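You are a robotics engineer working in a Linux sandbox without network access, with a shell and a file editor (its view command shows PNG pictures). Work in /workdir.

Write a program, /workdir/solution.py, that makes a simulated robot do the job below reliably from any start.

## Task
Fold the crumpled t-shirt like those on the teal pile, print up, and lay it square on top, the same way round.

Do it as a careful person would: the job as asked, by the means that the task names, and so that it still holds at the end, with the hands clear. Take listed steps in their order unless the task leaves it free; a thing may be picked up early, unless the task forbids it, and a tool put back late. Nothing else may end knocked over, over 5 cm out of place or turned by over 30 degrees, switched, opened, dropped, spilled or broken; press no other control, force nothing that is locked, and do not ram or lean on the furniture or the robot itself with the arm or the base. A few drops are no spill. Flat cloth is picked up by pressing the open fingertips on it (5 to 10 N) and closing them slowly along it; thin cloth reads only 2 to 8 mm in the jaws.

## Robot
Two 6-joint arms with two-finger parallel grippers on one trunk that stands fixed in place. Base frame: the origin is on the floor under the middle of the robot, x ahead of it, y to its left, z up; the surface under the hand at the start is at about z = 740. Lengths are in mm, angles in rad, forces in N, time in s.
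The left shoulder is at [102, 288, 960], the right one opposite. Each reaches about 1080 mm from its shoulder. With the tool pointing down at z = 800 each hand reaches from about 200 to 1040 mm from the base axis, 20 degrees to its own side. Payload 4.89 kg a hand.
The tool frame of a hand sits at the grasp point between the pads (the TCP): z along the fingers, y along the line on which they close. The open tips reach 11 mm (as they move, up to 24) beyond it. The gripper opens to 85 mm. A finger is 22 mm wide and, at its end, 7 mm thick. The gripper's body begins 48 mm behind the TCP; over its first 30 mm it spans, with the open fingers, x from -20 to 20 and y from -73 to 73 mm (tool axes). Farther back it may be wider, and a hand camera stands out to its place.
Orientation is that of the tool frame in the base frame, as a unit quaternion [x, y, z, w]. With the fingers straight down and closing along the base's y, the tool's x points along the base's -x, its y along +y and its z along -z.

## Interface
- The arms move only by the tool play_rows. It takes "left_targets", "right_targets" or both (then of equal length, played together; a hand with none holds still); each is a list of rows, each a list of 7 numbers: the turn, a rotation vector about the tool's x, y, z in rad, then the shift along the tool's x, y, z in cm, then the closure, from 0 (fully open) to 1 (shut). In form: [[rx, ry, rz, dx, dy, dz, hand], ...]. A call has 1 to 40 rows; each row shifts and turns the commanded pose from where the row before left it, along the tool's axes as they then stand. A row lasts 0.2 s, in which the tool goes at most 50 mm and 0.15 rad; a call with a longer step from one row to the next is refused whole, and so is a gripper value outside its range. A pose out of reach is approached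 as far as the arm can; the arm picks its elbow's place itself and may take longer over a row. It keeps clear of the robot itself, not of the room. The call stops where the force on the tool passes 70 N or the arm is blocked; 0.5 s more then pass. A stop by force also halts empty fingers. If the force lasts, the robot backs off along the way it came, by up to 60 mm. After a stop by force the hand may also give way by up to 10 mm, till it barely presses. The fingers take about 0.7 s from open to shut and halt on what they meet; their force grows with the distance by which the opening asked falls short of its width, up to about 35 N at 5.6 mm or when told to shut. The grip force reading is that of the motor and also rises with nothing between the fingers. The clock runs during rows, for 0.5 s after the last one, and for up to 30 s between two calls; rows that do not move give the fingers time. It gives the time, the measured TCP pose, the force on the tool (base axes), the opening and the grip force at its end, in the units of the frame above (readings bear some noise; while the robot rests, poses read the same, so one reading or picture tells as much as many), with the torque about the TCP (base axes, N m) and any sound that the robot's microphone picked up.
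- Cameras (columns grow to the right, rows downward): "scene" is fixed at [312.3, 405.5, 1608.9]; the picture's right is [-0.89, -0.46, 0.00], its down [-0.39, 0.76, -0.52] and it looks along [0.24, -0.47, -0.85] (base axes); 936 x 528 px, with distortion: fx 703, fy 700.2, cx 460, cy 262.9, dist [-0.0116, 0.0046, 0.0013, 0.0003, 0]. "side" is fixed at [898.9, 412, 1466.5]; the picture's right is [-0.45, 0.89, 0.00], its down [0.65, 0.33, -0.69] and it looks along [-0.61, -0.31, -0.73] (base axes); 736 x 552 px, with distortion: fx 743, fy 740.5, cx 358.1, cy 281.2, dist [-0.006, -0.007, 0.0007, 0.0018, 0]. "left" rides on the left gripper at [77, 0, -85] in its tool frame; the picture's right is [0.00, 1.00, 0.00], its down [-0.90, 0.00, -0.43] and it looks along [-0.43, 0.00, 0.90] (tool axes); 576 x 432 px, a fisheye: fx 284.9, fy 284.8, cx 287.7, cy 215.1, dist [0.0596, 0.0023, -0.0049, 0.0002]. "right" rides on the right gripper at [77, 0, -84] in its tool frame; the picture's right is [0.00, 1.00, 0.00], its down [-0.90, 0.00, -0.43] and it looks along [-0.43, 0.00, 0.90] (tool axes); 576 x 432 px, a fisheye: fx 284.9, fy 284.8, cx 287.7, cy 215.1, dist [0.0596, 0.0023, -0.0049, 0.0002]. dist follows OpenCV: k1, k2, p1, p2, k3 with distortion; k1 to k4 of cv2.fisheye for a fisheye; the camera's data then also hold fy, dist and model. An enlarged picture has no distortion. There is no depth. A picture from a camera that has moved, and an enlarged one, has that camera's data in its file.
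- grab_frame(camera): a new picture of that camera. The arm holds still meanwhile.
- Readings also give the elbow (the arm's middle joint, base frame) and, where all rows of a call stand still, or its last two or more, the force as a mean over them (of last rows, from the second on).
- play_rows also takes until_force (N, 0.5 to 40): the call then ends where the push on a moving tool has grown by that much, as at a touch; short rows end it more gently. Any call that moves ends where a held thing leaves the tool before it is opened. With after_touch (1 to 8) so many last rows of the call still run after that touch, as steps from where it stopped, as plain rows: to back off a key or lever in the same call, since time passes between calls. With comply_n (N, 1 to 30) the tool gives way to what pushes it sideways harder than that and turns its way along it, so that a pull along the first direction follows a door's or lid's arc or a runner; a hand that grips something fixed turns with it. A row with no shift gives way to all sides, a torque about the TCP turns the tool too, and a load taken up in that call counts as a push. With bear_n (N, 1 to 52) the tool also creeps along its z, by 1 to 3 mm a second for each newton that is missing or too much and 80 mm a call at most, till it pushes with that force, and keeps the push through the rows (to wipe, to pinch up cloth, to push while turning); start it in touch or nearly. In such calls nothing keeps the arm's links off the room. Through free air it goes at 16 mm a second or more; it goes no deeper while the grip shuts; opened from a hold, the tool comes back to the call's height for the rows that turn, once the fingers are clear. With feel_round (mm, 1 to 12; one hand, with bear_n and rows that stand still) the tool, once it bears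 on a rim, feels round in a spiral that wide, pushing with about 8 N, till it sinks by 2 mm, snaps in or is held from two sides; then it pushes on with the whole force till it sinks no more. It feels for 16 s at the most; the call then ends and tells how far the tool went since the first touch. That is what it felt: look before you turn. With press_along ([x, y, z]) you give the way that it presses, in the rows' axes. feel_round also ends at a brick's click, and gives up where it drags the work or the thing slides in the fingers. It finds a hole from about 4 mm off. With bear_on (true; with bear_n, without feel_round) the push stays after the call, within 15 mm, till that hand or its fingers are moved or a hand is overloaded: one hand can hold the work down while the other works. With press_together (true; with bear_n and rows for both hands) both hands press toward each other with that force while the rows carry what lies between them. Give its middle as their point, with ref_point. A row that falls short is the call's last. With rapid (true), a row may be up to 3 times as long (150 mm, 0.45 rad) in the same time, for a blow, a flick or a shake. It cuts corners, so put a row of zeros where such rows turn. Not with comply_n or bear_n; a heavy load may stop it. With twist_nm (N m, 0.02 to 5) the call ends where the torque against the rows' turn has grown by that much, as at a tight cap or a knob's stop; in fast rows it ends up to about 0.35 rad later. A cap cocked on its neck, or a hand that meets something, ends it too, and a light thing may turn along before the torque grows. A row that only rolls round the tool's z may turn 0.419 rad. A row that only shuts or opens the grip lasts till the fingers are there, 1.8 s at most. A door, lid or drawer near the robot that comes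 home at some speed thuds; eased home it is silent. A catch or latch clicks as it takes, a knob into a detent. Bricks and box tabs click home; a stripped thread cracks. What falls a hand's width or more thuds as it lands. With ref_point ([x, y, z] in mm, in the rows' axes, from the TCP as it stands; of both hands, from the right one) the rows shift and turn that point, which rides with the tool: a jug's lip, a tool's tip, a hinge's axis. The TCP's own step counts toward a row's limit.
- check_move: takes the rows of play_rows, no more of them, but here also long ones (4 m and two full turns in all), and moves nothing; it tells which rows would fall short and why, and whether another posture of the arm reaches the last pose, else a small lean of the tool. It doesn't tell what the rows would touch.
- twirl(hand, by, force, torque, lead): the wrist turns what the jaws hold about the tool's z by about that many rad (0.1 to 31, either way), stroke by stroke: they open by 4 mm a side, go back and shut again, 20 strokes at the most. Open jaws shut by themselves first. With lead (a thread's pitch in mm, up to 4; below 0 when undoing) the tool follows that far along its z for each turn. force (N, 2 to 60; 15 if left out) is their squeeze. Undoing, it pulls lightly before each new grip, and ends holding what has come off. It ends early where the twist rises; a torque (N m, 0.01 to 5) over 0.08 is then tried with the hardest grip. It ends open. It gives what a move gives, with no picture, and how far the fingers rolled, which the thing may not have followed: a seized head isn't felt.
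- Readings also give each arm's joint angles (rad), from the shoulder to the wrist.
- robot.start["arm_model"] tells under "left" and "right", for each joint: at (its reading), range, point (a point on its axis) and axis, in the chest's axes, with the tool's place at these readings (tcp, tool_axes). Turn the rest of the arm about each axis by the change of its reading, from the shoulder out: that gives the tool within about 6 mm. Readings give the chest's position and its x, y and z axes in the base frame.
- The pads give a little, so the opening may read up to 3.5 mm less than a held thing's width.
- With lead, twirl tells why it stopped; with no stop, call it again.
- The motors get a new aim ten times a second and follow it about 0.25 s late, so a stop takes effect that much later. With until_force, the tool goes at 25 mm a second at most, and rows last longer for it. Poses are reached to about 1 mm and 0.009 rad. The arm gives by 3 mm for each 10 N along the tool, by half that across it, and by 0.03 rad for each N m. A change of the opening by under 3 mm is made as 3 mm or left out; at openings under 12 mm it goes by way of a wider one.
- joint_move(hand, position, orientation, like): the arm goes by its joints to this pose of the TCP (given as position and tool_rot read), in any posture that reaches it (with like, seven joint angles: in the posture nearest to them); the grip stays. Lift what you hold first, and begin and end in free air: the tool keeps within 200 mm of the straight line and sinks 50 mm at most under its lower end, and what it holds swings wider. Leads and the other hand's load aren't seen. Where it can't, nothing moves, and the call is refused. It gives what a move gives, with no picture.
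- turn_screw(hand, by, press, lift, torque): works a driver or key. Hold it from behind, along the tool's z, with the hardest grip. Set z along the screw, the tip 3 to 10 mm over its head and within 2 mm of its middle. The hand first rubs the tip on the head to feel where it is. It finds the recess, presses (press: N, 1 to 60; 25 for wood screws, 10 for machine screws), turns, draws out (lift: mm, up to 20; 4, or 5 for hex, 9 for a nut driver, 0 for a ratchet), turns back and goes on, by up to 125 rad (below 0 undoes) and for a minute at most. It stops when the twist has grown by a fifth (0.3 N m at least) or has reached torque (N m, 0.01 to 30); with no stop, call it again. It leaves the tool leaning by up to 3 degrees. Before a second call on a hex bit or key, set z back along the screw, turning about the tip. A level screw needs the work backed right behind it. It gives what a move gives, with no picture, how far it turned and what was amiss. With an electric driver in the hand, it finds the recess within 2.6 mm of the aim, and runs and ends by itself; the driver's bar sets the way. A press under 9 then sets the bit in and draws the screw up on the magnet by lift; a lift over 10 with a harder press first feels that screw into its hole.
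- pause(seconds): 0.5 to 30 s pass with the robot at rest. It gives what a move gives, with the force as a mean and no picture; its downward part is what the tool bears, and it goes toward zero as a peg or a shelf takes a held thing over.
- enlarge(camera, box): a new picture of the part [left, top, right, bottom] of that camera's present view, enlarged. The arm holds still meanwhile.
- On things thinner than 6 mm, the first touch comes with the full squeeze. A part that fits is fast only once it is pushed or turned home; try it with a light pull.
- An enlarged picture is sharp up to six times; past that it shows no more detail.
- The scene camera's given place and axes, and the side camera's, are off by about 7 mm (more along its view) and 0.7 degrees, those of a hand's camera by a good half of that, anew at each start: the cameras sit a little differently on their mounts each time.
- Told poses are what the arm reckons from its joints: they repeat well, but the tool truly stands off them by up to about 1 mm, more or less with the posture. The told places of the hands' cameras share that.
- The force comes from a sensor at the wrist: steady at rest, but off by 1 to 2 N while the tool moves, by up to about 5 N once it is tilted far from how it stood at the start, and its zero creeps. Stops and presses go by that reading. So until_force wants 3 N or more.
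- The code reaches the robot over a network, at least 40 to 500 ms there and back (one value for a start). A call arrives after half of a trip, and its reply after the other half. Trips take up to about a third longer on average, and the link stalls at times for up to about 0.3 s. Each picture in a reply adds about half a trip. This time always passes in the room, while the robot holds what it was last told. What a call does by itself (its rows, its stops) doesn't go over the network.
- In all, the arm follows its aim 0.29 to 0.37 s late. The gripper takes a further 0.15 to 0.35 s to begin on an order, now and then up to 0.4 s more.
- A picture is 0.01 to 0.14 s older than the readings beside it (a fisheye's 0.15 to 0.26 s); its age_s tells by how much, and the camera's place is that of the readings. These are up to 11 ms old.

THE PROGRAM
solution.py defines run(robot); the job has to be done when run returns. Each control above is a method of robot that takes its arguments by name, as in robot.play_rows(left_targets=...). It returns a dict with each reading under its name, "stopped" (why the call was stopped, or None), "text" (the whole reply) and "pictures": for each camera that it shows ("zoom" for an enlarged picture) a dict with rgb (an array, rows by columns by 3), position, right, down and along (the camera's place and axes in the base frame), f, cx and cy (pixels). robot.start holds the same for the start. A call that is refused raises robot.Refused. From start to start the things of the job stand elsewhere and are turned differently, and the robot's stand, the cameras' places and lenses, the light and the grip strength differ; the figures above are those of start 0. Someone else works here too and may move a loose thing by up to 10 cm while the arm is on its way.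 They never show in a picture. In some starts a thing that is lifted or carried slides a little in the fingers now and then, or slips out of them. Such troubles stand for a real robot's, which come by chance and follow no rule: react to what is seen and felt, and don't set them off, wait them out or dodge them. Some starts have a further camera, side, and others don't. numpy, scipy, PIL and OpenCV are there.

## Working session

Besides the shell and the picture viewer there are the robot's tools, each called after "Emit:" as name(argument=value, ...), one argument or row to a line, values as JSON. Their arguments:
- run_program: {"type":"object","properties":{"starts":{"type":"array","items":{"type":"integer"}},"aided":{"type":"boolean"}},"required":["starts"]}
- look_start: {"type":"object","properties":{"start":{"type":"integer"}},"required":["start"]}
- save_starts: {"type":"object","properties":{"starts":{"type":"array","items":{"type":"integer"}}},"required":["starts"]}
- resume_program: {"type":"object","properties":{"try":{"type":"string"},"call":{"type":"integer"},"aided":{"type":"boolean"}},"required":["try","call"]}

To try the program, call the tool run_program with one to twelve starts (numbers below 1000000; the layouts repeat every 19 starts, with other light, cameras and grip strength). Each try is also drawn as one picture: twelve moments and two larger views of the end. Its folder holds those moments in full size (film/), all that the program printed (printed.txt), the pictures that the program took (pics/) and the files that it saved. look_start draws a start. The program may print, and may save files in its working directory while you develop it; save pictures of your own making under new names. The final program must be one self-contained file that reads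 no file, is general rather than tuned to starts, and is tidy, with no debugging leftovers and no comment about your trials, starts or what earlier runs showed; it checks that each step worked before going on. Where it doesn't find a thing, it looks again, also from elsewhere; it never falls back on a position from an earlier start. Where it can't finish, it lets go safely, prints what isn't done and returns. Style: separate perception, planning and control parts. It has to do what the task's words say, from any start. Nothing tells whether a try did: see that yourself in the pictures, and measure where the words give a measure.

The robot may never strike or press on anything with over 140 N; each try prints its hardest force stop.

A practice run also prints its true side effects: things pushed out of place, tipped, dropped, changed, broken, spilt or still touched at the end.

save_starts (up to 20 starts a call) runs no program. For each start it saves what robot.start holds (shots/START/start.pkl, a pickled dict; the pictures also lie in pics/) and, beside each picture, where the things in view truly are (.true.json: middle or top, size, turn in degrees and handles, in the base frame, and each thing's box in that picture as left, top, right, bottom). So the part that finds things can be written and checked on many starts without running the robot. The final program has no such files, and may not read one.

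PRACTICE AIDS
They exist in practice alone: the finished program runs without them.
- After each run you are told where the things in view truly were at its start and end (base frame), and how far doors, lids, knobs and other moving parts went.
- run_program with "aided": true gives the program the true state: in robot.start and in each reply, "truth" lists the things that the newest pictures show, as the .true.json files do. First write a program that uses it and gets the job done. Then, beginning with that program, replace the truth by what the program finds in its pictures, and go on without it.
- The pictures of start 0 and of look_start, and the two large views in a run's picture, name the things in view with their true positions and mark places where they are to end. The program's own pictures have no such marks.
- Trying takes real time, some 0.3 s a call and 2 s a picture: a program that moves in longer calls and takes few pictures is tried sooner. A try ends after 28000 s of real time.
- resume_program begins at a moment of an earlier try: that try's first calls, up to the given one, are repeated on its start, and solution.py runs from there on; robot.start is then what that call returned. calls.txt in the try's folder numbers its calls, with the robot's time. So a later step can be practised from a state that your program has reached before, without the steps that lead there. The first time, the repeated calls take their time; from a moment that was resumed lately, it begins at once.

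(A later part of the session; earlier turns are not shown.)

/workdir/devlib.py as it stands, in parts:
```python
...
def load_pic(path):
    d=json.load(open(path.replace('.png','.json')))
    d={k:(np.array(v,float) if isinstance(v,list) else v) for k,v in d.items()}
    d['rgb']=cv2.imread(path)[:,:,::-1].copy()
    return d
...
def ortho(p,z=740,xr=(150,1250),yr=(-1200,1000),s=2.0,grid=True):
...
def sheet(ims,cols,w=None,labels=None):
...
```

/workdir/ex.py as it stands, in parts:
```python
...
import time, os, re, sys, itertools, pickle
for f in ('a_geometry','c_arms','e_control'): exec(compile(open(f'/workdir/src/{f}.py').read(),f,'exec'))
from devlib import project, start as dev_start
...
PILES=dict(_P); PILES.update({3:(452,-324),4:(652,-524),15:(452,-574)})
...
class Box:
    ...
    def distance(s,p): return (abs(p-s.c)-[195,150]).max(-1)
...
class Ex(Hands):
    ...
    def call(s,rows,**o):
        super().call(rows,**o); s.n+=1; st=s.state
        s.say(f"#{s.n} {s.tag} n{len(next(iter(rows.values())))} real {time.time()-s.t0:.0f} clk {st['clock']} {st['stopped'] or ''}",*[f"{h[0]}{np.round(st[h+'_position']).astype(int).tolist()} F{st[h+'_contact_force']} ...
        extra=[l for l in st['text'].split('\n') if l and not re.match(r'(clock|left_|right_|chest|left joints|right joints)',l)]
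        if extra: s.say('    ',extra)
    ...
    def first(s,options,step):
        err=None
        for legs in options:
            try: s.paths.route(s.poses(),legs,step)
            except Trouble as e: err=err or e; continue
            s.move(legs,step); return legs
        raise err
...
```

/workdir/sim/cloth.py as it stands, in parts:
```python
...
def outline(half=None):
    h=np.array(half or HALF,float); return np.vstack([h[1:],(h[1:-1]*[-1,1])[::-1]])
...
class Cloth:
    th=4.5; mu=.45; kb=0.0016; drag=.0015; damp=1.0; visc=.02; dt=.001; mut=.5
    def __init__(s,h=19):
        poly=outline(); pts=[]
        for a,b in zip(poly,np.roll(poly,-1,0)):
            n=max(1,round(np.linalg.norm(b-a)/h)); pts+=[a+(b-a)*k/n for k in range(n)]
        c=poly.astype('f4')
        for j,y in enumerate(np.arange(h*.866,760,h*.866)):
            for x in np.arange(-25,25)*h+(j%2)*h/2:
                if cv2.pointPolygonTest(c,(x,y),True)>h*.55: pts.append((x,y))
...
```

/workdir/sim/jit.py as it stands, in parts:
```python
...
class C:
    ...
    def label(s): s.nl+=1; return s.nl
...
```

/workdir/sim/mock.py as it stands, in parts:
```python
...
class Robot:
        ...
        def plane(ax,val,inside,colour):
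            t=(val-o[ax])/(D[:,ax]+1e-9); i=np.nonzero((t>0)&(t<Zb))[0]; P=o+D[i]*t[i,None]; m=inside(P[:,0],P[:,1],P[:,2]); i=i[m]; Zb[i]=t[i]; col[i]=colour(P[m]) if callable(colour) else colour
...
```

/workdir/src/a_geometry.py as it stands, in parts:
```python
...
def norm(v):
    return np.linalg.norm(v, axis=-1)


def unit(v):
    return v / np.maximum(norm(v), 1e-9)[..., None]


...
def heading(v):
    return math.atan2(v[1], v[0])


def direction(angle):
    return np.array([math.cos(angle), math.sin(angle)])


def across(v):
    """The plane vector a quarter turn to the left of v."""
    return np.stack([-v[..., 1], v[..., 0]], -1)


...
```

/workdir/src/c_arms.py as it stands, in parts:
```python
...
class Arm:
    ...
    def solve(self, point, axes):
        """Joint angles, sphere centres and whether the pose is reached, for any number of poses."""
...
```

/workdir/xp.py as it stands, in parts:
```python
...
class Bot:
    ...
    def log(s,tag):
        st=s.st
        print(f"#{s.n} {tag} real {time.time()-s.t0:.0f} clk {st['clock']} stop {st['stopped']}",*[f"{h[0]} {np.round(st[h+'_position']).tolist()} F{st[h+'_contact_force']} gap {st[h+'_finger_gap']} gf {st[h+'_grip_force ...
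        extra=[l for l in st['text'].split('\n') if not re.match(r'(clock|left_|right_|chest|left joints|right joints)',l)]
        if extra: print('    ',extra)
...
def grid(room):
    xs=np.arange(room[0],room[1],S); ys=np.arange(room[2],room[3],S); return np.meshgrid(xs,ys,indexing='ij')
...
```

View /workdir/v/a.png

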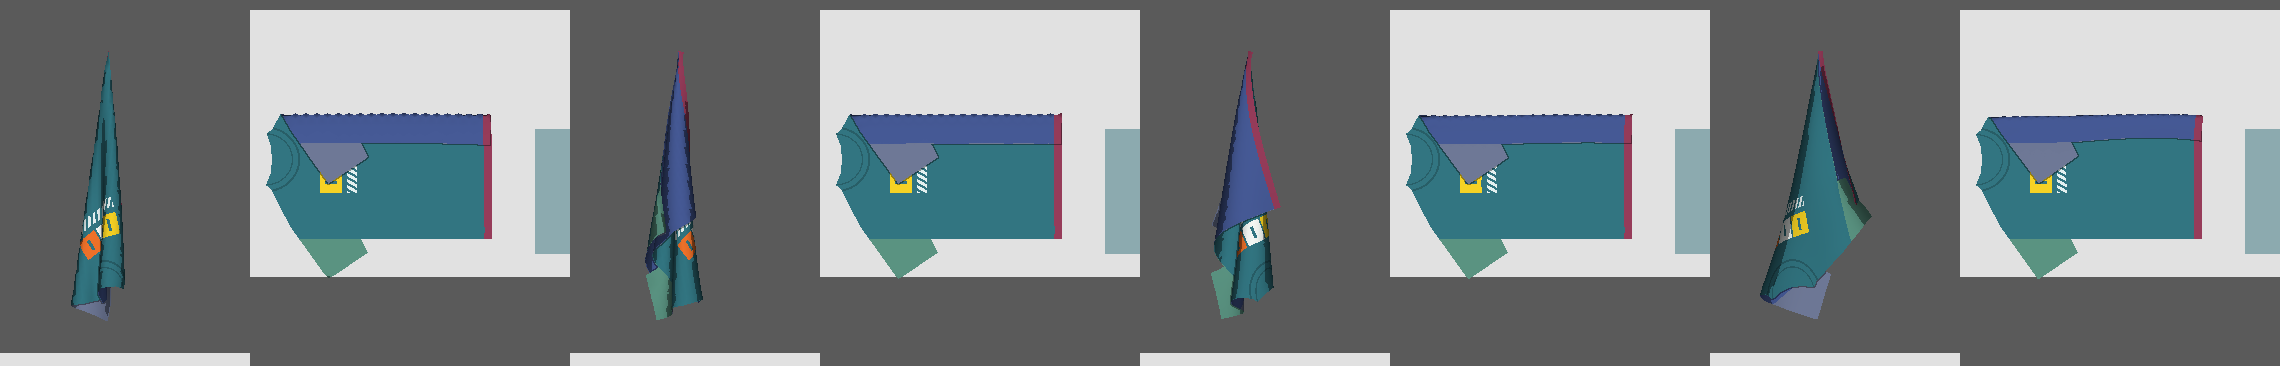

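```bash
cd /workdir; sed -i 's/kb=0.0016/kb=0.003/' sim/cloth.py; (cd sim; OMP_NUM_THREADS=1 nohup python3 mock.py > /tmp/heaps.log 2>&1 &) ; cat > t3.py <<'EOF'
import pickle,cv2,numpy as np,glob
from devlib import *
ims=[];L=[]
for d in sorted(glob.glob('runs/004_start*'))[:12]:
    p=load_pic(d+'/pics/003_right.png'); im=ortho(p,740,(100,1350),(-1300,1000),5.0,False); ims.append(im); L.append(d[9:])
cv2.imwrite('v/a.png',sheet(ims,4,None,L))
EOF
python3 t3.py
```

```text
(no output)
```

View /workdir/v/a.png

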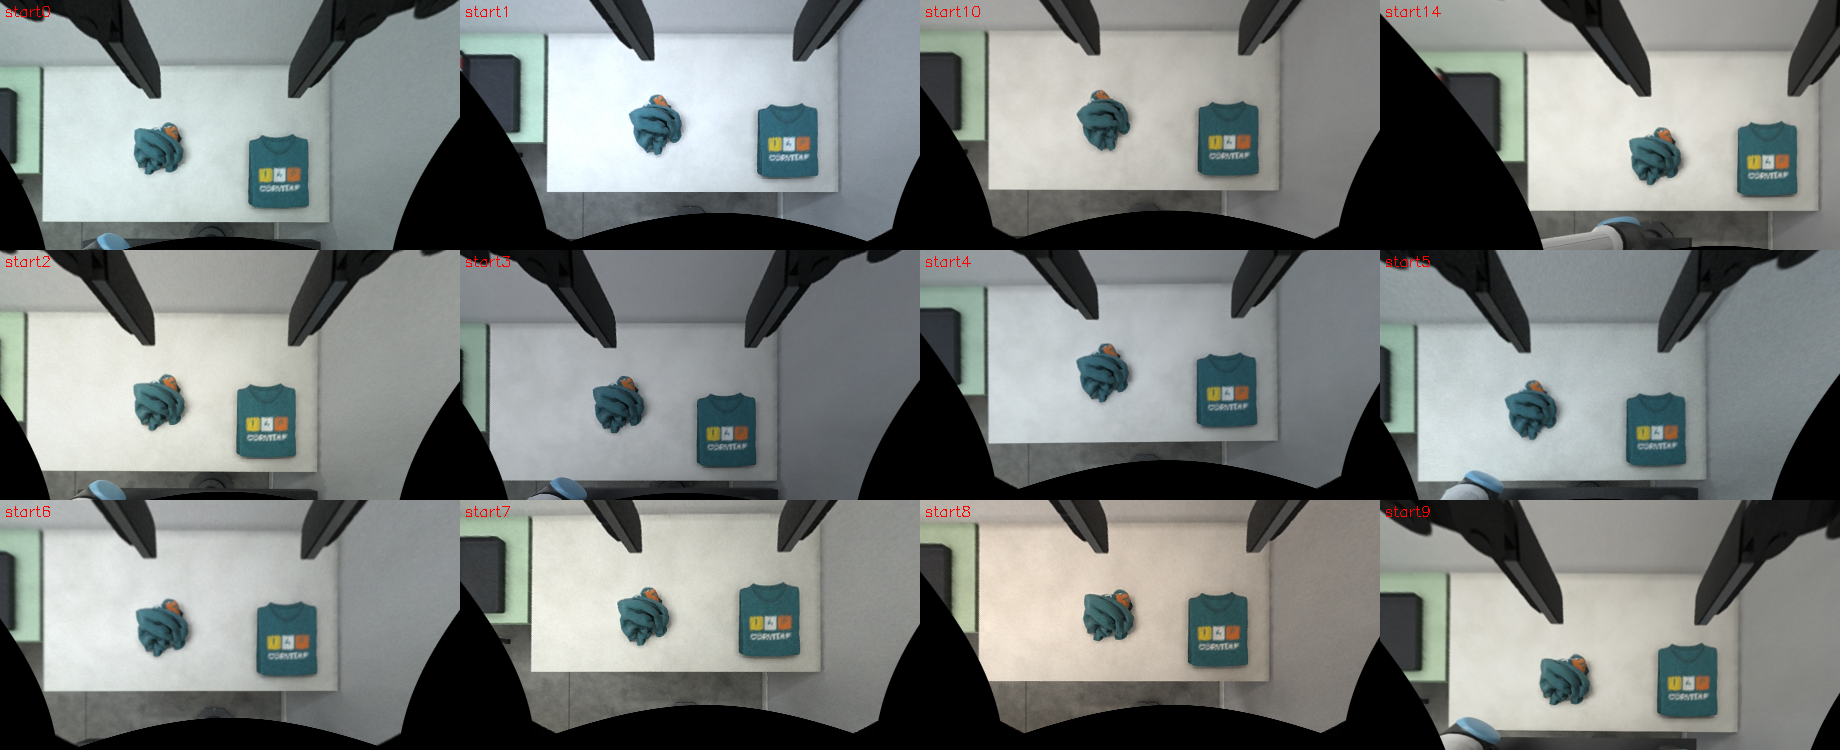

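```bash
cd /workdir; cat > src/b_perception.py <<'EOF'

# --------------------------------------------------------------------------
# Perception
# --------------------------------------------------------------------------

TABLE = 740.0        # height of the work surface
CELL = 3.0           # size of a cell of the plan views
FINGER_ROWS = 0.565  # share of a hand camera's picture that lies above its own fingers


def project(picture, points):
    """Columns and rows at which a hand camera sees base-frame points; far off where it cannot."""
    offset = points - picture["position"]
    x, y, z = (offset @ picture[axis] for axis in ("right", "down", "along"))
    radius = np.hypot(x, y) + 1e-9
    angle = np.arctan2(radius, z)
    scale = angle * np.polyval([*picture["dist"][3::-1], 1], angle ** 2) / radius
    scale = np.where(angle < 1.2, scale, 1e9)
    return picture["f"] * x * scale + picture["cx"], picture["fy"] * y * scale + picture["cy"]


def classify(rgb):
    """Per pixel: brightness, and whether it is teal cloth, yellow print or orange print."""
    image = cv2.GaussianBlur(rgb.astype("f4"), (0, 0), 0.7) + 1
    grey = image.mean(2)
    image /= np.median(image[grey > np.percentile(grey, 75)], axis=0)
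    red, green, blue = np.moveaxis(image, 2, 0)
    teal = (red < 0.38 * (green + blue)) & (green > 0.06) & (green < 0.8) & (blue < 1.4 * green)
    warm = (blue < 0.55 * red) & (red > 0.25)
    yellow = warm & (green > 0.68 * red)
    return np.dstack([np.log(grey), teal, yellow, warm & ~yellow]).astype("f4")


def free_sight(picture, spheres):
    """The pixels that no finger and no arm (chains of x, y, z, radius) hides."""
    free = np.ones(picture["rgb"].shape[:2], "u1")
    free[int(FINGER_ROWS * len(free)):] = 0
    for chain in spheres:
        chain = np.linspace(chain[:-1], chain[1:], 4).reshape(-1, 4)
        columns, rows = project(picture, chain[:, :3])
        sizes = 1.3 * picture["f"] * chain[:, 3] / norm(chain[:, :3] - picture["position"])
        for column, row, size in zip(columns, rows, sizes):
            if abs(column) + abs(row) < 3000:
                cv2.circle(free, (int(column), int(row)), int(size), 0, -1)
    return free


class Patch:
    """A region of the plan, with its outline."""

    def __init__(self, mask, origin):
        cells = np.argwhere(mask)
        low = cells.min(0) - 60
        self.origin = origin + low * CELL
        self.points = origin + cells * CELL
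        self.area = len(cells) * CELL ** 2
        self.centre = self.points.mean(0)
        self.mask = np.zeros(cells.max(0) - low + 60, bool)
        self.mask[tuple((cells - low).T)] = True
        inner, outer = ndi.distance_transform_edt(self.mask), ndi.distance_transform_edt(~self.mask)
        self.depths = ndi.gaussian_filter((inner - outer + 0.5 - self.mask) * CELL, 0.7)
        self.slopes = np.dstack(np.gradient(ndi.gaussian_filter(self.depths, 2)))
        contours = cv2.findContours(self.mask.astype("u1"), cv2.RETR_EXTERNAL, cv2.CHAIN_APPROX_NONE)[0]
        line = ndi.gaussian_filter1d(max(contours, key=len)[:, 0, ::-1] * CELL, 1, axis=0, mode="wrap")
        length = np.r_[0, np.cumsum(norm(np.diff(line, axis=0)))]
        marks = np.arange(0, length[-1], 6.0)
        line = self.origin + np.c_[np.interp(marks, length, line[:, 0]), np.interp(marks, length, line[:, 1])]
        self.normals = -self.inward(line)
        self.outline = line + self.normals * CELL / 2

    @classmethod
    def of_polygon(cls, corners):
        origin = corners.min(0)
        fine = np.round((corners - origin) / CELL * 8).astype("i4")
        mask = np.zeros(fine.max(0) // 8 + 2, "u1")
        cv2.fillPoly(mask, [fine[:, ::-1].copy()], 1, shift=3)
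        return cls(mask > 0, origin)

    def cell(self, points):
        index = np.clip(np.rint((points - self.origin) / CELL), 0, np.array(self.mask.shape) - 1).astype(int)
        return index[..., 0], index[..., 1]

    def depth(self, points):
        """How far points lie inside the outline; negative outside."""
        return self.depths[self.cell(points)]

    def inward(self, points):
        return unit(self.slopes[self.cell(points)])

    def tips(self):
        """The outline's jutting points as (point, inward direction, sharpness), the sharpest first."""
        fill = ndi.gaussian_filter(self.mask.astype("f4"), 28 / CELL)[self.cell(self.outline)]
        found = []
        for index in np.argsort(fill):
            point = self.outline[index]
            if fill[index] < 0.44 and all(norm(point - other) > 60 for other, _, _ in found):
                near = self.points[norm(self.points - point) < 50]
                found.append((point, unit(near.mean(0) - point), 1 - 2 * fill[index]))
        return found


class Plan:
    """What the pictures show on a level plane. Cloth is where no picture sees anything else."""

    def __init__(self, pictures, low, high, height=TABLE + 4):
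        self.origin = np.array(low, float)
        self.grid = np.stack(np.meshgrid(*(np.arange(a, b, CELL) for a, b in zip(low, high)), indexing="ij"), -1)
        points = np.dstack([self.grid, np.full(self.grid.shape[:2], height)])
        layers = []
        for picture in pictures:
            maps = [part.astype("f4") for part in project(picture, points)]
            layer = cv2.remap(picture["classes"], *maps, cv2.INTER_LINEAR)
            layer[cv2.remap(picture["free"], *maps, cv2.INTER_NEAREST) == 0] = np.nan
            layers.append(layer)
        layers = np.array(layers)
        sees = ~np.isnan(layers[..., 0])
        self.seen = sees.any(0)
        self.brightness = layers[..., 0]
        self.yellow, self.orange = (np.nansum(layers[..., k], 0) > 0.5 * sees.sum(0) for k in (2, 3))
        self.cloth = self.seen.copy()
        for layer, visible in zip(layers, sees):
            cloth = ndi.binary_fill_holes(ndi.binary_closing(layer[..., 1:].sum(-1) > 0.5, iterations=2))
            self.cloth &= cloth | ~visible

    def patches(self, allowed=True):
        """The larger pieces of cloth, the largest first."""
        labels, count = ndi.label(ndi.binary_opening(ndi.binary_fill_holes(self.cloth & allowed)))
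        sizes = np.bincount(labels.ravel())[1:] * CELL ** 2
        return [Patch(labels == k + 1, self.origin) for k in np.argsort(-sizes) if sizes[k] > 12000]

    def shows_all(self, patch):
        rim = np.rint((patch.outline + 9 * patch.normals - self.origin) / CELL).astype(int)
        return self.seen[tuple(np.clip(rim, 0, np.array(self.seen.shape) - 1).T)].mean() > 0.98

    def squares(self, patch):
        """The middles of the print's yellow and orange squares on a patch; None for a hidden one."""
        middles = []
        for colour in (self.yellow, self.orange):
            marks = ndi.binary_opening(ndi.binary_fill_holes(colour), iterations=2) & (patch.depth(self.grid) > 0)
            labels, count = ndi.label(ndi.binary_closing(marks, iterations=2))
            square = self.grid[labels == np.bincount(labels.ravel())[1:].argmax() + 1] if count else []
            middles.append(vec(cv2.minAreaRect(square.astype("f4"))[0]) if len(square) * CELL ** 2 > 1500 else None)
        return middles

    def edge(self, axis, start, sign, band):
        """Where the bare table top ends, going from `start` along an axis within a band of the other."""
        along, other = np.moveaxis(self.grid, axis, 0)[:, 0, axis], np.moveaxis(self.grid, axis, 0)[0, :, 1 - axis]
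        bare = np.where(ndi.binary_dilation(self.cloth, iterations=8), np.nan, self.brightness)
        bare = np.moveaxis(bare, axis + 1, 0)[::sign, :, (other > band[0]) & (other < band[1])]
        steps = (bare[4:] - bare[:-4]).reshape(len(bare) - 4, -1)
        for place, step in zip(along[::sign][2:], steps):
            step = step[~np.isnan(step)]
            if (place - start) * sign > 0 and len(step) > 20 and np.median(step) < -0.07:
                return place + sign * CELL
        return None


class Frame(namedtuple("Frame", "origin angle")):
    """A place and heading on the plan. A shirt's x runs across it, its y from the collar to the hem."""

    def vector(self, local):
        axis = direction(self.angle)
        return np.asarray(local, float) @ np.array([axis, across(axis)])

    def point(self, local):
        return self.origin + self.vector(local)

    def local(self, points):
        return Frame(0, -self.angle).vector(points - self.origin)


# The flat shirt: half of its outline from the back of the neck round to the hem, and its print.
HALF_OUTLINE = np.array([[0, 19], [42, 14], [77, 0], [89, 15], [201, 73], [360, 187],
                         [280, 306], [239, 286], [238, 678]], float)
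SHIRT = Patch.of_polygon(np.vstack([HALF_OUTLINE, HALF_OUTLINE[:0:-1] * [-1, 1]]))
LENGTH = HALF_OUTLINE[-1, 1]
PRINT_LEVEL, PRINT_PITCH = 195.0, 140.0


def print_frame(yellow, orange):
    """The shirt's frame as its two coloured squares give it, if both show at their proper distance."""
    if yellow is None or orange is None or abs(norm(yellow - orange) / PRINT_PITCH - 1) > 0.2:
        return None
    frame = Frame((yellow + orange) / 2, heading(yellow - orange))
    return Frame(frame.point([0, -PRINT_LEVEL]), frame.angle)


class Match:
    """The pose of the flat shirt that explains most of a patch's outline."""

    def __init__(self, patch, squares):
        self.patch = patch
        frames = [self.refine(frame) for frame in self.guesses()]
        printed = print_frame(*squares)
        if printed:
            frames.append(self.refine(printed))

        def shows_print(frame):
            spots = [frame.point([side * PRINT_PITCH / 2, PRINT_LEVEL]) for side in (1, -1)]
            return sum(seen is not None and norm(seen - spot) < 35 for seen, spot in zip(squares, spots))

        scores = [self.score(frame.local(patch.outline), Frame(0, -frame.angle).vector(patch.normals), 7)
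                  * 6 + 200 * shows_print(frame) for frame in frames]
        self.frame, self.quality = frames[np.argmax(scores)], max(scores)
        self.print_up = shows_print(self.frame) > 0
        self.fits = abs(patch.depth(self.frame.point(SHIRT.outline))) < 12
        self.fits &= dot(patch.inward(self.frame.point(SHIRT.outline)), self.frame.vector(SHIRT.normals)) < -0.75

    @staticmethod
    def score(points, normals, spread):
        depth = SHIRT.depth(points)
        along = np.exp(-0.5 * (depth / spread) ** 2) * (dot(SHIRT.inward(points), normals) < -0.85)
        return (along - np.clip((-depth - 15) / 40, 0, 0.6)).sum(-1)

    def guesses(self):
        """The best distinct ways of laying a piece of the shirt's outline on a piece of the patch's."""
        def pieces(outline, every):
            ahead, behind = np.roll(outline, -7, 0)[::every], np.roll(outline, 7, 0)[::every]
            return (ahead + behind) / 2 @ [1, 1j], unit(ahead - behind) @ [1, 1j]

        (places, runs), (own_places, own_runs) = pieces(self.patch.outline, 8), pieces(SHIRT.outline, 2)
        turns = (runs[:, None] / own_runs).ravel()
        origins = np.repeat(places, len(own_places)) - turns * np.tile(own_places, len(places))
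        points = (self.patch.outline[::5] @ [1, 1j] - origins[:, None]) / turns[:, None]
        normals = self.patch.normals[::5] @ [1, 1j] / turns[:, None]
        scores = self.score(np.dstack([points.real, points.imag]), np.dstack([normals.real, normals.imag]), 12)
        kept = []
        for k in np.argsort(-scores)[:300]:
            if len(kept) < 12 and all(abs(origins[k] - origins[j]) + 300 * abs(turns[k] - turns[j]) > 60 for j in kept):
                kept.append(k)
        return [Frame(vec(origins[k].real, origins[k].imag), np.angle(turns[k])) for k in kept]

    def refine(self, frame):
        for spread in (20, 14, 10, 8, 7, 7):
            points = frame.local(self.patch.outline)
            depth, inward = SHIRT.depth(points), SHIRT.inward(points)
            agree = dot(frame.vector(inward), self.patch.normals) < -0.8
            weight = np.exp(-0.25 * (depth / spread) ** 2) * agree
            rates = np.c_[inward, dot(across(points), inward) / 300] * weight[:, None]
            change = np.linalg.solve(rates.T @ rates + 0.3 * np.eye(3), rates.T @ (depth * weight))
            frame = Frame(frame.point(change[:2]), frame.angle + change[2] / 300)
        return frame

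    def flat_at(self, local, radius=50):
        """Whether the patch's outline follows the flat shirt's round a point of it."""
        return self.fits[norm(SHIRT.outline - local) < radius].mean() > 0.6

EOF
cat > t5.py <<'EOF'
import pickle,glob,time,sys
for f in ('a_geometry','b_perception','c_arms'): exec(compile(open(f'/workdir/src/{f}.py').read(),f,'exec'))
from devlib import load_pic, sheet, ortho
from ex import PILES
def prep(p): p['classes']=classify(p['rgb']); p['free']=free_sight(p,[]); return p
for d in sorted(glob.glob('runs/004_start*')):
    no=int(d.split('start')[1]); t=time.time(); pl=Plan([prep(load_pic(d+'/pics/003_right.png')),prep(load_pic(d+'/pics/002_left.png'))],(150,-1300),(1400,1100),740); ps=pl.patches()
    pile=ps[0]; band=sorted((pile.centre[1],ps[1].centre[1])); px,py=PILES[no]
    f=pl.edge(0,pile.centre[0],-1,band); b=pl.edge(0,pile.centre[0],1,band); r=pl.edge(1,pile.centre[1],-1,(f+20,b-100)); l=pl.edge(1,pile.centre[1],1,(f+20,b-100))
    print(no,[int(p.area) for p in ps],f-px,b-px,r-py,l and l-py,(pile.centre-(px,py)).round(),[None if s is None else (s-(px,py)).round() for s in pl.squares(pile)],round(time.time()-t,2))
ims=[]
for f in sorted(glob.glob('runs/005_start*/p0[245][046]_look.pkl')):
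    n=int(f[-12:-9]); pics=[prep(pickle.load(open(f.replace(f'p{n:03d}',f'p{k:03d}'),'rb'))[0]) for k in (n,n+1)] if n in (26,40,54) else None
    if not pics: continue
    no=int(f.split('start')[1].split('/')[0]); px,py=PILES[no]; t=time.time()
    pl=Plan(pics,(px-280,py+190),(px+560,py+1190)); p=pl.patches()[0]; sq=pl.squares(p); m=Match(p,sq); t=time.time()-t
    im=np.ascontiguousarray(ortho(pics[0],744,(px-280,px+560),(py+190,py+1190),2,False)); uv=lambda q:tuple(int(x) for x in ((py+1190-q[1])/2,(px+560-q[0])/2))
    for q in p.outline: cv2.circle(im,uv(q),1,(255,0,0),-1)
    for q,ok in zip(m.frame.point(SHIRT.outline),m.fits): cv2.circle(im,uv(q),1,(0,255,0) if ok else (0,0,255),-1)
    for q,u,s in p.tips(): cv2.putText(im,f'{s:.2f}',uv(q),0,.4,(255,0,255),1)
    cv2.putText(im,f'{f[5:-9]} q{m.quality:.0f} up{m.print_up} t{t:.2f} all{pl.shows_all(p)}',(5,410),0,.5,(0,0,0),1); ims.append(im)
cv2.imwrite('v/a.png',sheet(ims,4))
EOF
OMP_NUM_THREADS=1 python3 t5.py
```

```text
Traceback (most recent call last):
  File "/workdir/t5.py", line 9, in <module>
    f=pl.edge(0,pile.centre[0],-1,band); b=pl.edge(0,pile.centre[0],1,band); r=pl.edge(1,pile.centre[1],-1,(f+20,b-100)); l=pl.edge(1,pile.centre[1],1,(f+20,b-100))
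                                                                                                                 ~^~~~
TypeError: unsupported operand type(s) for -: 'NoneType' and 'int'
```

View /workdir/v/a.png

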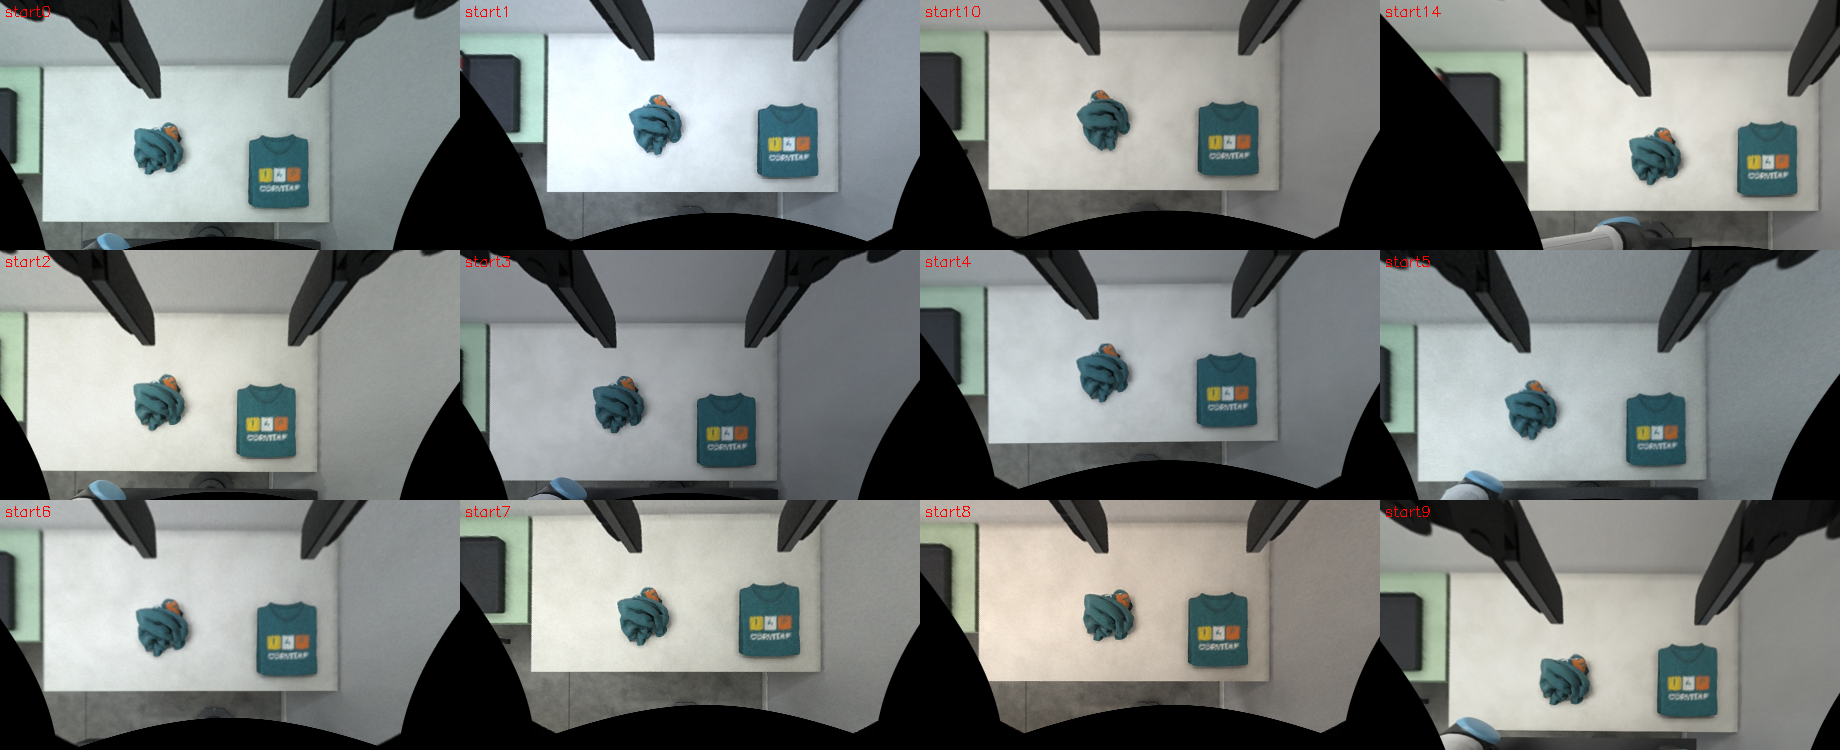

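```bash
cd /workdir; ls; ls src sim sim/heaps runs; cat /tmp/heaps.log | tail -5; nproc; cat src/a_geometry.py
```

```text
__pycache__
devlib.py
e1.py
ex.py
kin.py
loc
loc.py
pics
runs
shots
sim
solution.py
src
start0
t2.py
t3.py
t4.py
t5.py
t_arm.py
v
vz.py
xp.py
runs:
002_start0
003_start0
003_start1
003_start2
003_start3
003_start4
003_start5
004_start0
004_start1
004_start10
004_start14
004_start2
004_start3
004_start4
004_start5
004_start6
004_start7
004_start8
004_start9
005_start0
005_start12
005_start9

sim:
cloth.py
heaps
jit.py
kernels.py
mock.py

sim/heaps:
0.npy
1.npy
10.npy
11.npy
12.npy
13.npy
14.npy
15.npy
16.npy
17.npy
18.npy
19.npy
2.npy
20.npy
21.npy
22.npy
23.npy
3.npy
4.npy
5.npy
6.npy
7.npy
8.npy
9.npy

src:
a_geometry.py
b_perception.py
c_arms.py
e_control.py
0 [291. 256.  64.] 1 [289. 230.  56.] 2 [315. 256.  59.] 3 [272. 280.  66.] 4 [308. 263.  60.] 5 [262. 286.  67.] 6 [269. 287.  57.] 7 [262. 241.  62.] 8 [278. 307.  62.] 9 [287. 291.  68.] 10 [249. 306.  61.] 11 [286. 271.  56.] 12 [298. 266.  53.] 13 [267. 267.  60.] 14 [292. 278.  59.] 15 [292. 271.  60.] 16 [321. 298.  58.] 17 [357. 230.  56.] 18 [276. 266.  53.] 19 [265. 307.  52.] 20 [295. 279.  53.] 21 [334. 255.  51.] 22 [228. 320.  59.] 23 [316. 313.  58.] 2
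import math
from collections import namedtuple

import cv2
import numpy as np
from scipy import ndimage as ndi
from scipy.optimize import least_squares
from scipy.spatial import cKDTree
from scipy.spatial.transform import Rotation

HANDS = ("left", "right")
SIDE = {"left": 1, "right": -1}
OTHER = {"left": "right", "right": "left"}
UP = np.array([0.0, 0.0, 1.0])
FULL_GAP = 85.0


class Trouble(Exception):
    """A step cannot be planned or did not work."""


# --------------------------------------------------------------------------
# Geometry
# --------------------------------------------------------------------------

def vec(*parts):
    return np.hstack(parts).astype(float)


def norm(v):
    return np.linalg.norm(v, axis=-1)


def unit(v):
    return v / np.maximum(norm(v), 1e-9)[..., None]


def dot(a, b):
    return (a * b).sum(-1)


def heading(v):
    return math.atan2(v[1], v[0])


def direction(angle):
    return np.array([math.cos(angle), math.sin(angle)])


def across(v):
    """The plane vector a quarter turn to the left of v."""
    return np.stack([-v[..., 1], v[..., 0]], -1)


def wrap(angle, period=2 * math.pi):
    return (angle + period / 2) % period - period / 2


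def rotation(turn):
    turn = np.asarray(turn, float)
    return Rotation.from_rotvec(turn.reshape(-1, 3)).as_matrix().reshape(turn.shape + (3,))


def turn_between(first, second):
    """The rotation vector from one orientation to another, in the axes of the first."""
    change = np.swapaxes(first, -1, -2) @ second
    return Rotation.from_matrix(change.reshape(-1, 3, 3)).as_rotvec().reshape(change.shape[:-1])


def tool_axes(yaw=0.0, tilt=0.0):
    """Fingers down and closing across the heading `yaw`, then tilted toward that heading."""
    return rotation([0, 0, yaw]) @ rotation([0, -tilt, 0]) @ np.diag([-1.0, 1.0, -1.0])
```

```bash
cd /workdir; cat src/b_perception.py
```

```text
# --------------------------------------------------------------------------
# Perception
# --------------------------------------------------------------------------

TABLE = 740.0        # height of the work surface
CELL = 3.0           # size of a cell of the plan views
FINGER_ROWS = 0.565  # share of a hand camera's picture that lies above its own fingers


def project(picture, points):
    """Columns and rows at which a hand camera sees base-frame points; far off where it cannot."""
    offset = points - picture["position"]
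    x, y, z = (offset @ picture[axis] for axis in ("right", "down", "along"))
    radius = np.hypot(x, y) + 1e-9
    angle = np.arctan2(radius, z)
    scale = angle * np.polyval([*picture["dist"][3::-1], 1], angle ** 2) / radius
    scale = np.where(angle < 1.2, scale, 1e9)
    return picture["f"] * x * scale + picture["cx"], picture["fy"] * y * scale + picture["cy"]


def classify(rgb):
    """Per pixel: brightness, and whether it is teal cloth, yellow print or orange print."""
    image = cv2.GaussianBlur(rgb.astype("f4"), (0, 0), 0.7) + 1
    grey = image.mean(2)
    image /= np.median(image[grey > np.percentile(grey, 75)], axis=0)
    red, green, blue = np.moveaxis(image, 2, 0)
    teal = (red < 0.38 * (green + blue)) & (green > 0.06) & (green < 0.8) & (blue < 1.4 * green)
    warm = (blue < 0.55 * red) & (red > 0.25)
    yellow = warm & (green > 0.68 * red)
    return np.dstack([np.log(grey), teal, yellow, warm & ~yellow]).astype("f4")


def free_sight(picture, spheres):
    """The pixels that no finger and no arm (chains of x, y, z, radius) hides."""
    free = np.ones(picture["rgb"].shape[:2], "u1")
    free[int(FINGER_ROWS * len(free)):] = 0
    for chain in spheres:
        chain = np.linspace(chain[:-1], chain[1:], 4).reshape(-1, 4)
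        columns, rows = project(picture, chain[:, :3])
        sizes = 1.3 * picture["f"] * chain[:, 3] / norm(chain[:, :3] - picture["position"])
        for column, row, size in zip(columns, rows, sizes):
            if abs(column) + abs(row) < 3000:
                cv2.circle(free, (int(column), int(row)), int(size), 0, -1)
    return free


class Patch:
    """A region of the plan, with its outline."""

    def __init__(self, mask, origin):
        cells = np.argwhere(mask)
        low = cells.min(0) - 60
        self.origin = origin + low * CELL
        self.points = origin + cells * CELL
        self.area = len(cells) * CELL ** 2
        self.centre = self.points.mean(0)
        self.mask = np.zeros(cells.max(0) - low + 60, bool)
        self.mask[tuple((cells - low).T)] = True
        inner, outer = ndi.distance_transform_edt(self.mask), ndi.distance_transform_edt(~self.mask)
        self.depths = ndi.gaussian_filter((inner - outer + 0.5 - self.mask) * CELL, 0.7)
        self.slopes = np.dstack(np.gradient(ndi.gaussian_filter(self.depths, 2)))
        contours = cv2.findContours(self.mask.astype("u1"), cv2.RETR_EXTERNAL, cv2.CHAIN_APPROX_NONE)[0]
        line = ndi.gaussian_filter1d(max(contours, key=len)[:, 0, ::-1] * CELL, 1, axis=0, mode="wrap")
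        length = np.r_[0, np.cumsum(norm(np.diff(line, axis=0)))]
        marks = np.arange(0, length[-1], 6.0)
        line = self.origin + np.c_[np.interp(marks, length, line[:, 0]), np.interp(marks, length, line[:, 1])]
        self.normals = -self.inward(line)
        self.outline = line + self.normals * CELL / 2

    @classmethod
    def of_polygon(cls, corners):
        origin = corners.min(0)
        fine = np.round((corners - origin) / CELL * 8).astype("i4")
        mask = np.zeros(fine.max(0) // 8 + 2, "u1")
        cv2.fillPoly(mask, [fine[:, ::-1].copy()], 1, shift=3)
        return cls(mask > 0, origin)

    def cell(self, points):
        index = np.clip(np.rint((points - self.origin) / CELL), 0, np.array(self.mask.shape) - 1).astype(int)
        return index[..., 0], index[..., 1]

    def depth(self, points):
        """How far points lie inside the outline; negative outside."""
        return self.depths[self.cell(points)]

    def inward(self, points):
        return unit(self.slopes[self.cell(points)])

    def tips(self):
        """The outline's jutting points as (point, inward direction, sharpness), the sharpest first."""
        fill = ndi.gaussian_filter(self.mask.astype("f4"), 28 / CELL)[self.cell(self.outline)]
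        found = []
        for index in np.argsort(fill):
            point = self.outline[index]
            if fill[index] < 0.44 and all(norm(point - other) > 60 for other, _, _ in found):
                near = self.points[norm(self.points - point) < 50]
                found.append((point, unit(near.mean(0) - point), 1 - 2 * fill[index]))
        return found


class Plan:
    """What the pictures show on a level plane. Cloth is where no picture sees anything else."""

    def __init__(self, pictures, low, high, height=TABLE + 4):
        self.origin = np.array(low, float)
        self.grid = np.stack(np.meshgrid(*(np.arange(a, b, CELL) for a, b in zip(low, high)), indexing="ij"), -1)
        points = np.dstack([self.grid, np.full(self.grid.shape[:2], height)])
        layers = []
        for picture in pictures:
            maps = [part.astype("f4") for part in project(picture, points)]
            layer = cv2.remap(picture["classes"], *maps, cv2.INTER_LINEAR)
            layer[cv2.remap(picture["free"], *maps, cv2.INTER_NEAREST) == 0] = np.nan
            layers.append(layer)
        layers = np.array(layers)
        sees = ~np.isnan(layers[..., 0])
        self.seen = sees.any(0)
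        self.brightness = layers[..., 0]
        self.yellow, self.orange = (np.nansum(layers[..., k], 0) > 0.5 * sees.sum(0) for k in (2, 3))
        self.cloth = self.seen.copy()
        for layer, visible in zip(layers, sees):
            cloth = ndi.binary_fill_holes(ndi.binary_closing(layer[..., 1:].sum(-1) > 0.5, iterations=2))
            self.cloth &= cloth | ~visible

    def patches(self, allowed=True):
        """The larger pieces of cloth, the largest first."""
        labels, count = ndi.label(ndi.binary_opening(ndi.binary_fill_holes(self.cloth & allowed)))
        sizes = np.bincount(labels.ravel())[1:] * CELL ** 2
        return [Patch(labels == k + 1, self.origin) for k in np.argsort(-sizes) if sizes[k] > 12000]

    def shows_all(self, patch):
        rim = np.rint((patch.outline + 9 * patch.normals - self.origin) / CELL).astype(int)
        return self.seen[tuple(np.clip(rim, 0, np.array(self.seen.shape) - 1).T)].mean() > 0.98

    def squares(self, patch):
        """The middles of the print's yellow and orange squares on a patch; None for a hidden one."""
        middles = []
        for colour in (self.yellow, self.orange):
            marks = ndi.binary_opening(ndi.binary_fill_holes(colour), iterations=2) & (patch.depth(self.grid) > 0)
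            labels, count = ndi.label(ndi.binary_closing(marks, iterations=2))
            square = self.grid[labels == np.bincount(labels.ravel())[1:].argmax() + 1] if count else []
            middles.append(vec(cv2.minAreaRect(square.astype("f4"))[0]) if len(square) * CELL ** 2 > 1500 else None)
        return middles

    def edge(self, axis, start, sign, band):
        """Where the bare table top ends, going from `start` along an axis within a band of the other."""
        along, other = np.moveaxis(self.grid, axis, 0)[:, 0, axis], np.moveaxis(self.grid, axis, 0)[0, :, 1 - axis]
        bare = np.where(ndi.binary_dilation(self.cloth, iterations=8), np.nan, self.brightness)
        bare = np.moveaxis(bare, axis + 1, 0)[::sign, :, (other > band[0]) & (other < band[1])]
        steps = (bare[4:] - bare[:-4]).reshape(len(bare) - 4, -1)
        for place, step in zip(along[::sign][2:], steps):
            step = step[~np.isnan(step)]
            if (place - start) * sign > 0 and len(step) > 20 and np.median(step) < -0.07:
                return place + sign * CELL
        return None


class Frame(namedtuple("Frame", "origin angle")):
    """A place and heading on the plan. A shirt's x runs across it, its y from the collar to the hem."""

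    def vector(self, local):
        axis = direction(self.angle)
        return np.asarray(local, float) @ np.array([axis, across(axis)])

    def point(self, local):
        return self.origin + self.vector(local)

    def local(self, points):
        return Frame(0, -self.angle).vector(points - self.origin)


# The flat shirt: half of its outline from the back of the neck round to the hem, and its print.
HALF_OUTLINE = np.array([[0, 19], [42, 14], [77, 0], [89, 15], [201, 73], [360, 187],
                         [280, 306], [239, 286], [238, 678]], float)
SHIRT = Patch.of_polygon(np.vstack([HALF_OUTLINE, HALF_OUTLINE[:0:-1] * [-1, 1]]))
LENGTH = HALF_OUTLINE[-1, 1]
PRINT_LEVEL, PRINT_PITCH = 195.0, 140.0


def print_frame(yellow, orange):
    """The shirt's frame as its two coloured squares give it, if both show at their proper distance."""
    if yellow is None or orange is None or abs(norm(yellow - orange) / PRINT_PITCH - 1) > 0.2:
        return None
    frame = Frame((yellow + orange) / 2, heading(yellow - orange))
    return Frame(frame.point([0, -PRINT_LEVEL]), frame.angle)


class Match:
    """The pose of the flat shirt that explains most of a patch's outline."""

    def __init__(self, patch, squares):
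        self.patch = patch
        frames = [self.refine(frame) for frame in self.guesses()]
        printed = print_frame(*squares)
        if printed:
            frames.append(self.refine(printed))

        def shows_print(frame):
            spots = [frame.point([side * PRINT_PITCH / 2, PRINT_LEVEL]) for side in (1, -1)]
            return sum(seen is not None and norm(seen - spot) < 35 for seen, spot in zip(squares, spots))

        scores = [self.score(frame.local(patch.outline), Frame(0, -frame.angle).vector(patch.normals), 7)
                  * 6 + 200 * shows_print(frame) for frame in frames]
        self.frame, self.quality = frames[np.argmax(scores)], max(scores)
        self.print_up = shows_print(self.frame) > 0
        self.fits = abs(patch.depth(self.frame.point(SHIRT.outline))) < 12
        self.fits &= dot(patch.inward(self.frame.point(SHIRT.outline)), self.frame.vector(SHIRT.normals)) < -0.75

    @staticmethod
    def score(points, normals, spread):
        depth = SHIRT.depth(points)
        along = np.exp(-0.5 * (depth / spread) ** 2) * (dot(SHIRT.inward(points), normals) < -0.85)
        return (along - np.clip((-depth - 15) / 40, 0, 0.6)).sum(-1)

    def guesses(self):
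        """The best distinct ways of laying a piece of the shirt's outline on a piece of the patch's."""
        def pieces(outline, every):
            ahead, behind = np.roll(outline, -7, 0)[::every], np.roll(outline, 7, 0)[::every]
            return (ahead + behind) / 2 @ [1, 1j], unit(ahead - behind) @ [1, 1j]

        (places, runs), (own_places, own_runs) = pieces(self.patch.outline, 8), pieces(SHIRT.outline, 2)
        turns = (runs[:, None] / own_runs).ravel()
        origins = np.repeat(places, len(own_places)) - turns * np.tile(own_places, len(places))
        points = (self.patch.outline[::5] @ [1, 1j] - origins[:, None]) / turns[:, None]
        normals = self.patch.normals[::5] @ [1, 1j] / turns[:, None]
        scores = self.score(np.dstack([points.real, points.imag]), np.dstack([normals.real, normals.imag]), 12)
        kept = []
        for k in np.argsort(-scores)[:300]:
            if len(kept) < 12 and all(abs(origins[k] - origins[j]) + 300 * abs(turns[k] - turns[j]) > 60 for j in kept):
                kept.append(k)
        return [Frame(vec(origins[k].real, origins[k].imag), np.angle(turns[k])) for k in kept]

    def refine(self, frame):
        for spread in (20, 14, 10, 8, 7, 7):
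            points = frame.local(self.patch.outline)
            depth, inward = SHIRT.depth(points), SHIRT.inward(points)
            agree = dot(frame.vector(inward), self.patch.normals) < -0.8
            weight = np.exp(-0.25 * (depth / spread) ** 2) * agree
            rates = np.c_[inward, dot(across(points), inward) / 300] * weight[:, None]
            change = np.linalg.solve(rates.T @ rates + 0.3 * np.eye(3), rates.T @ (depth * weight))
            frame = Frame(frame.point(change[:2]), frame.angle + change[2] / 300)
        return frame

    def flat_at(self, local, radius=50):
        """Whether the patch's outline follows the flat shirt's round a point of it."""
        return self.fits[norm(SHIRT.outline - local) < radius].mean() > 0.6
```

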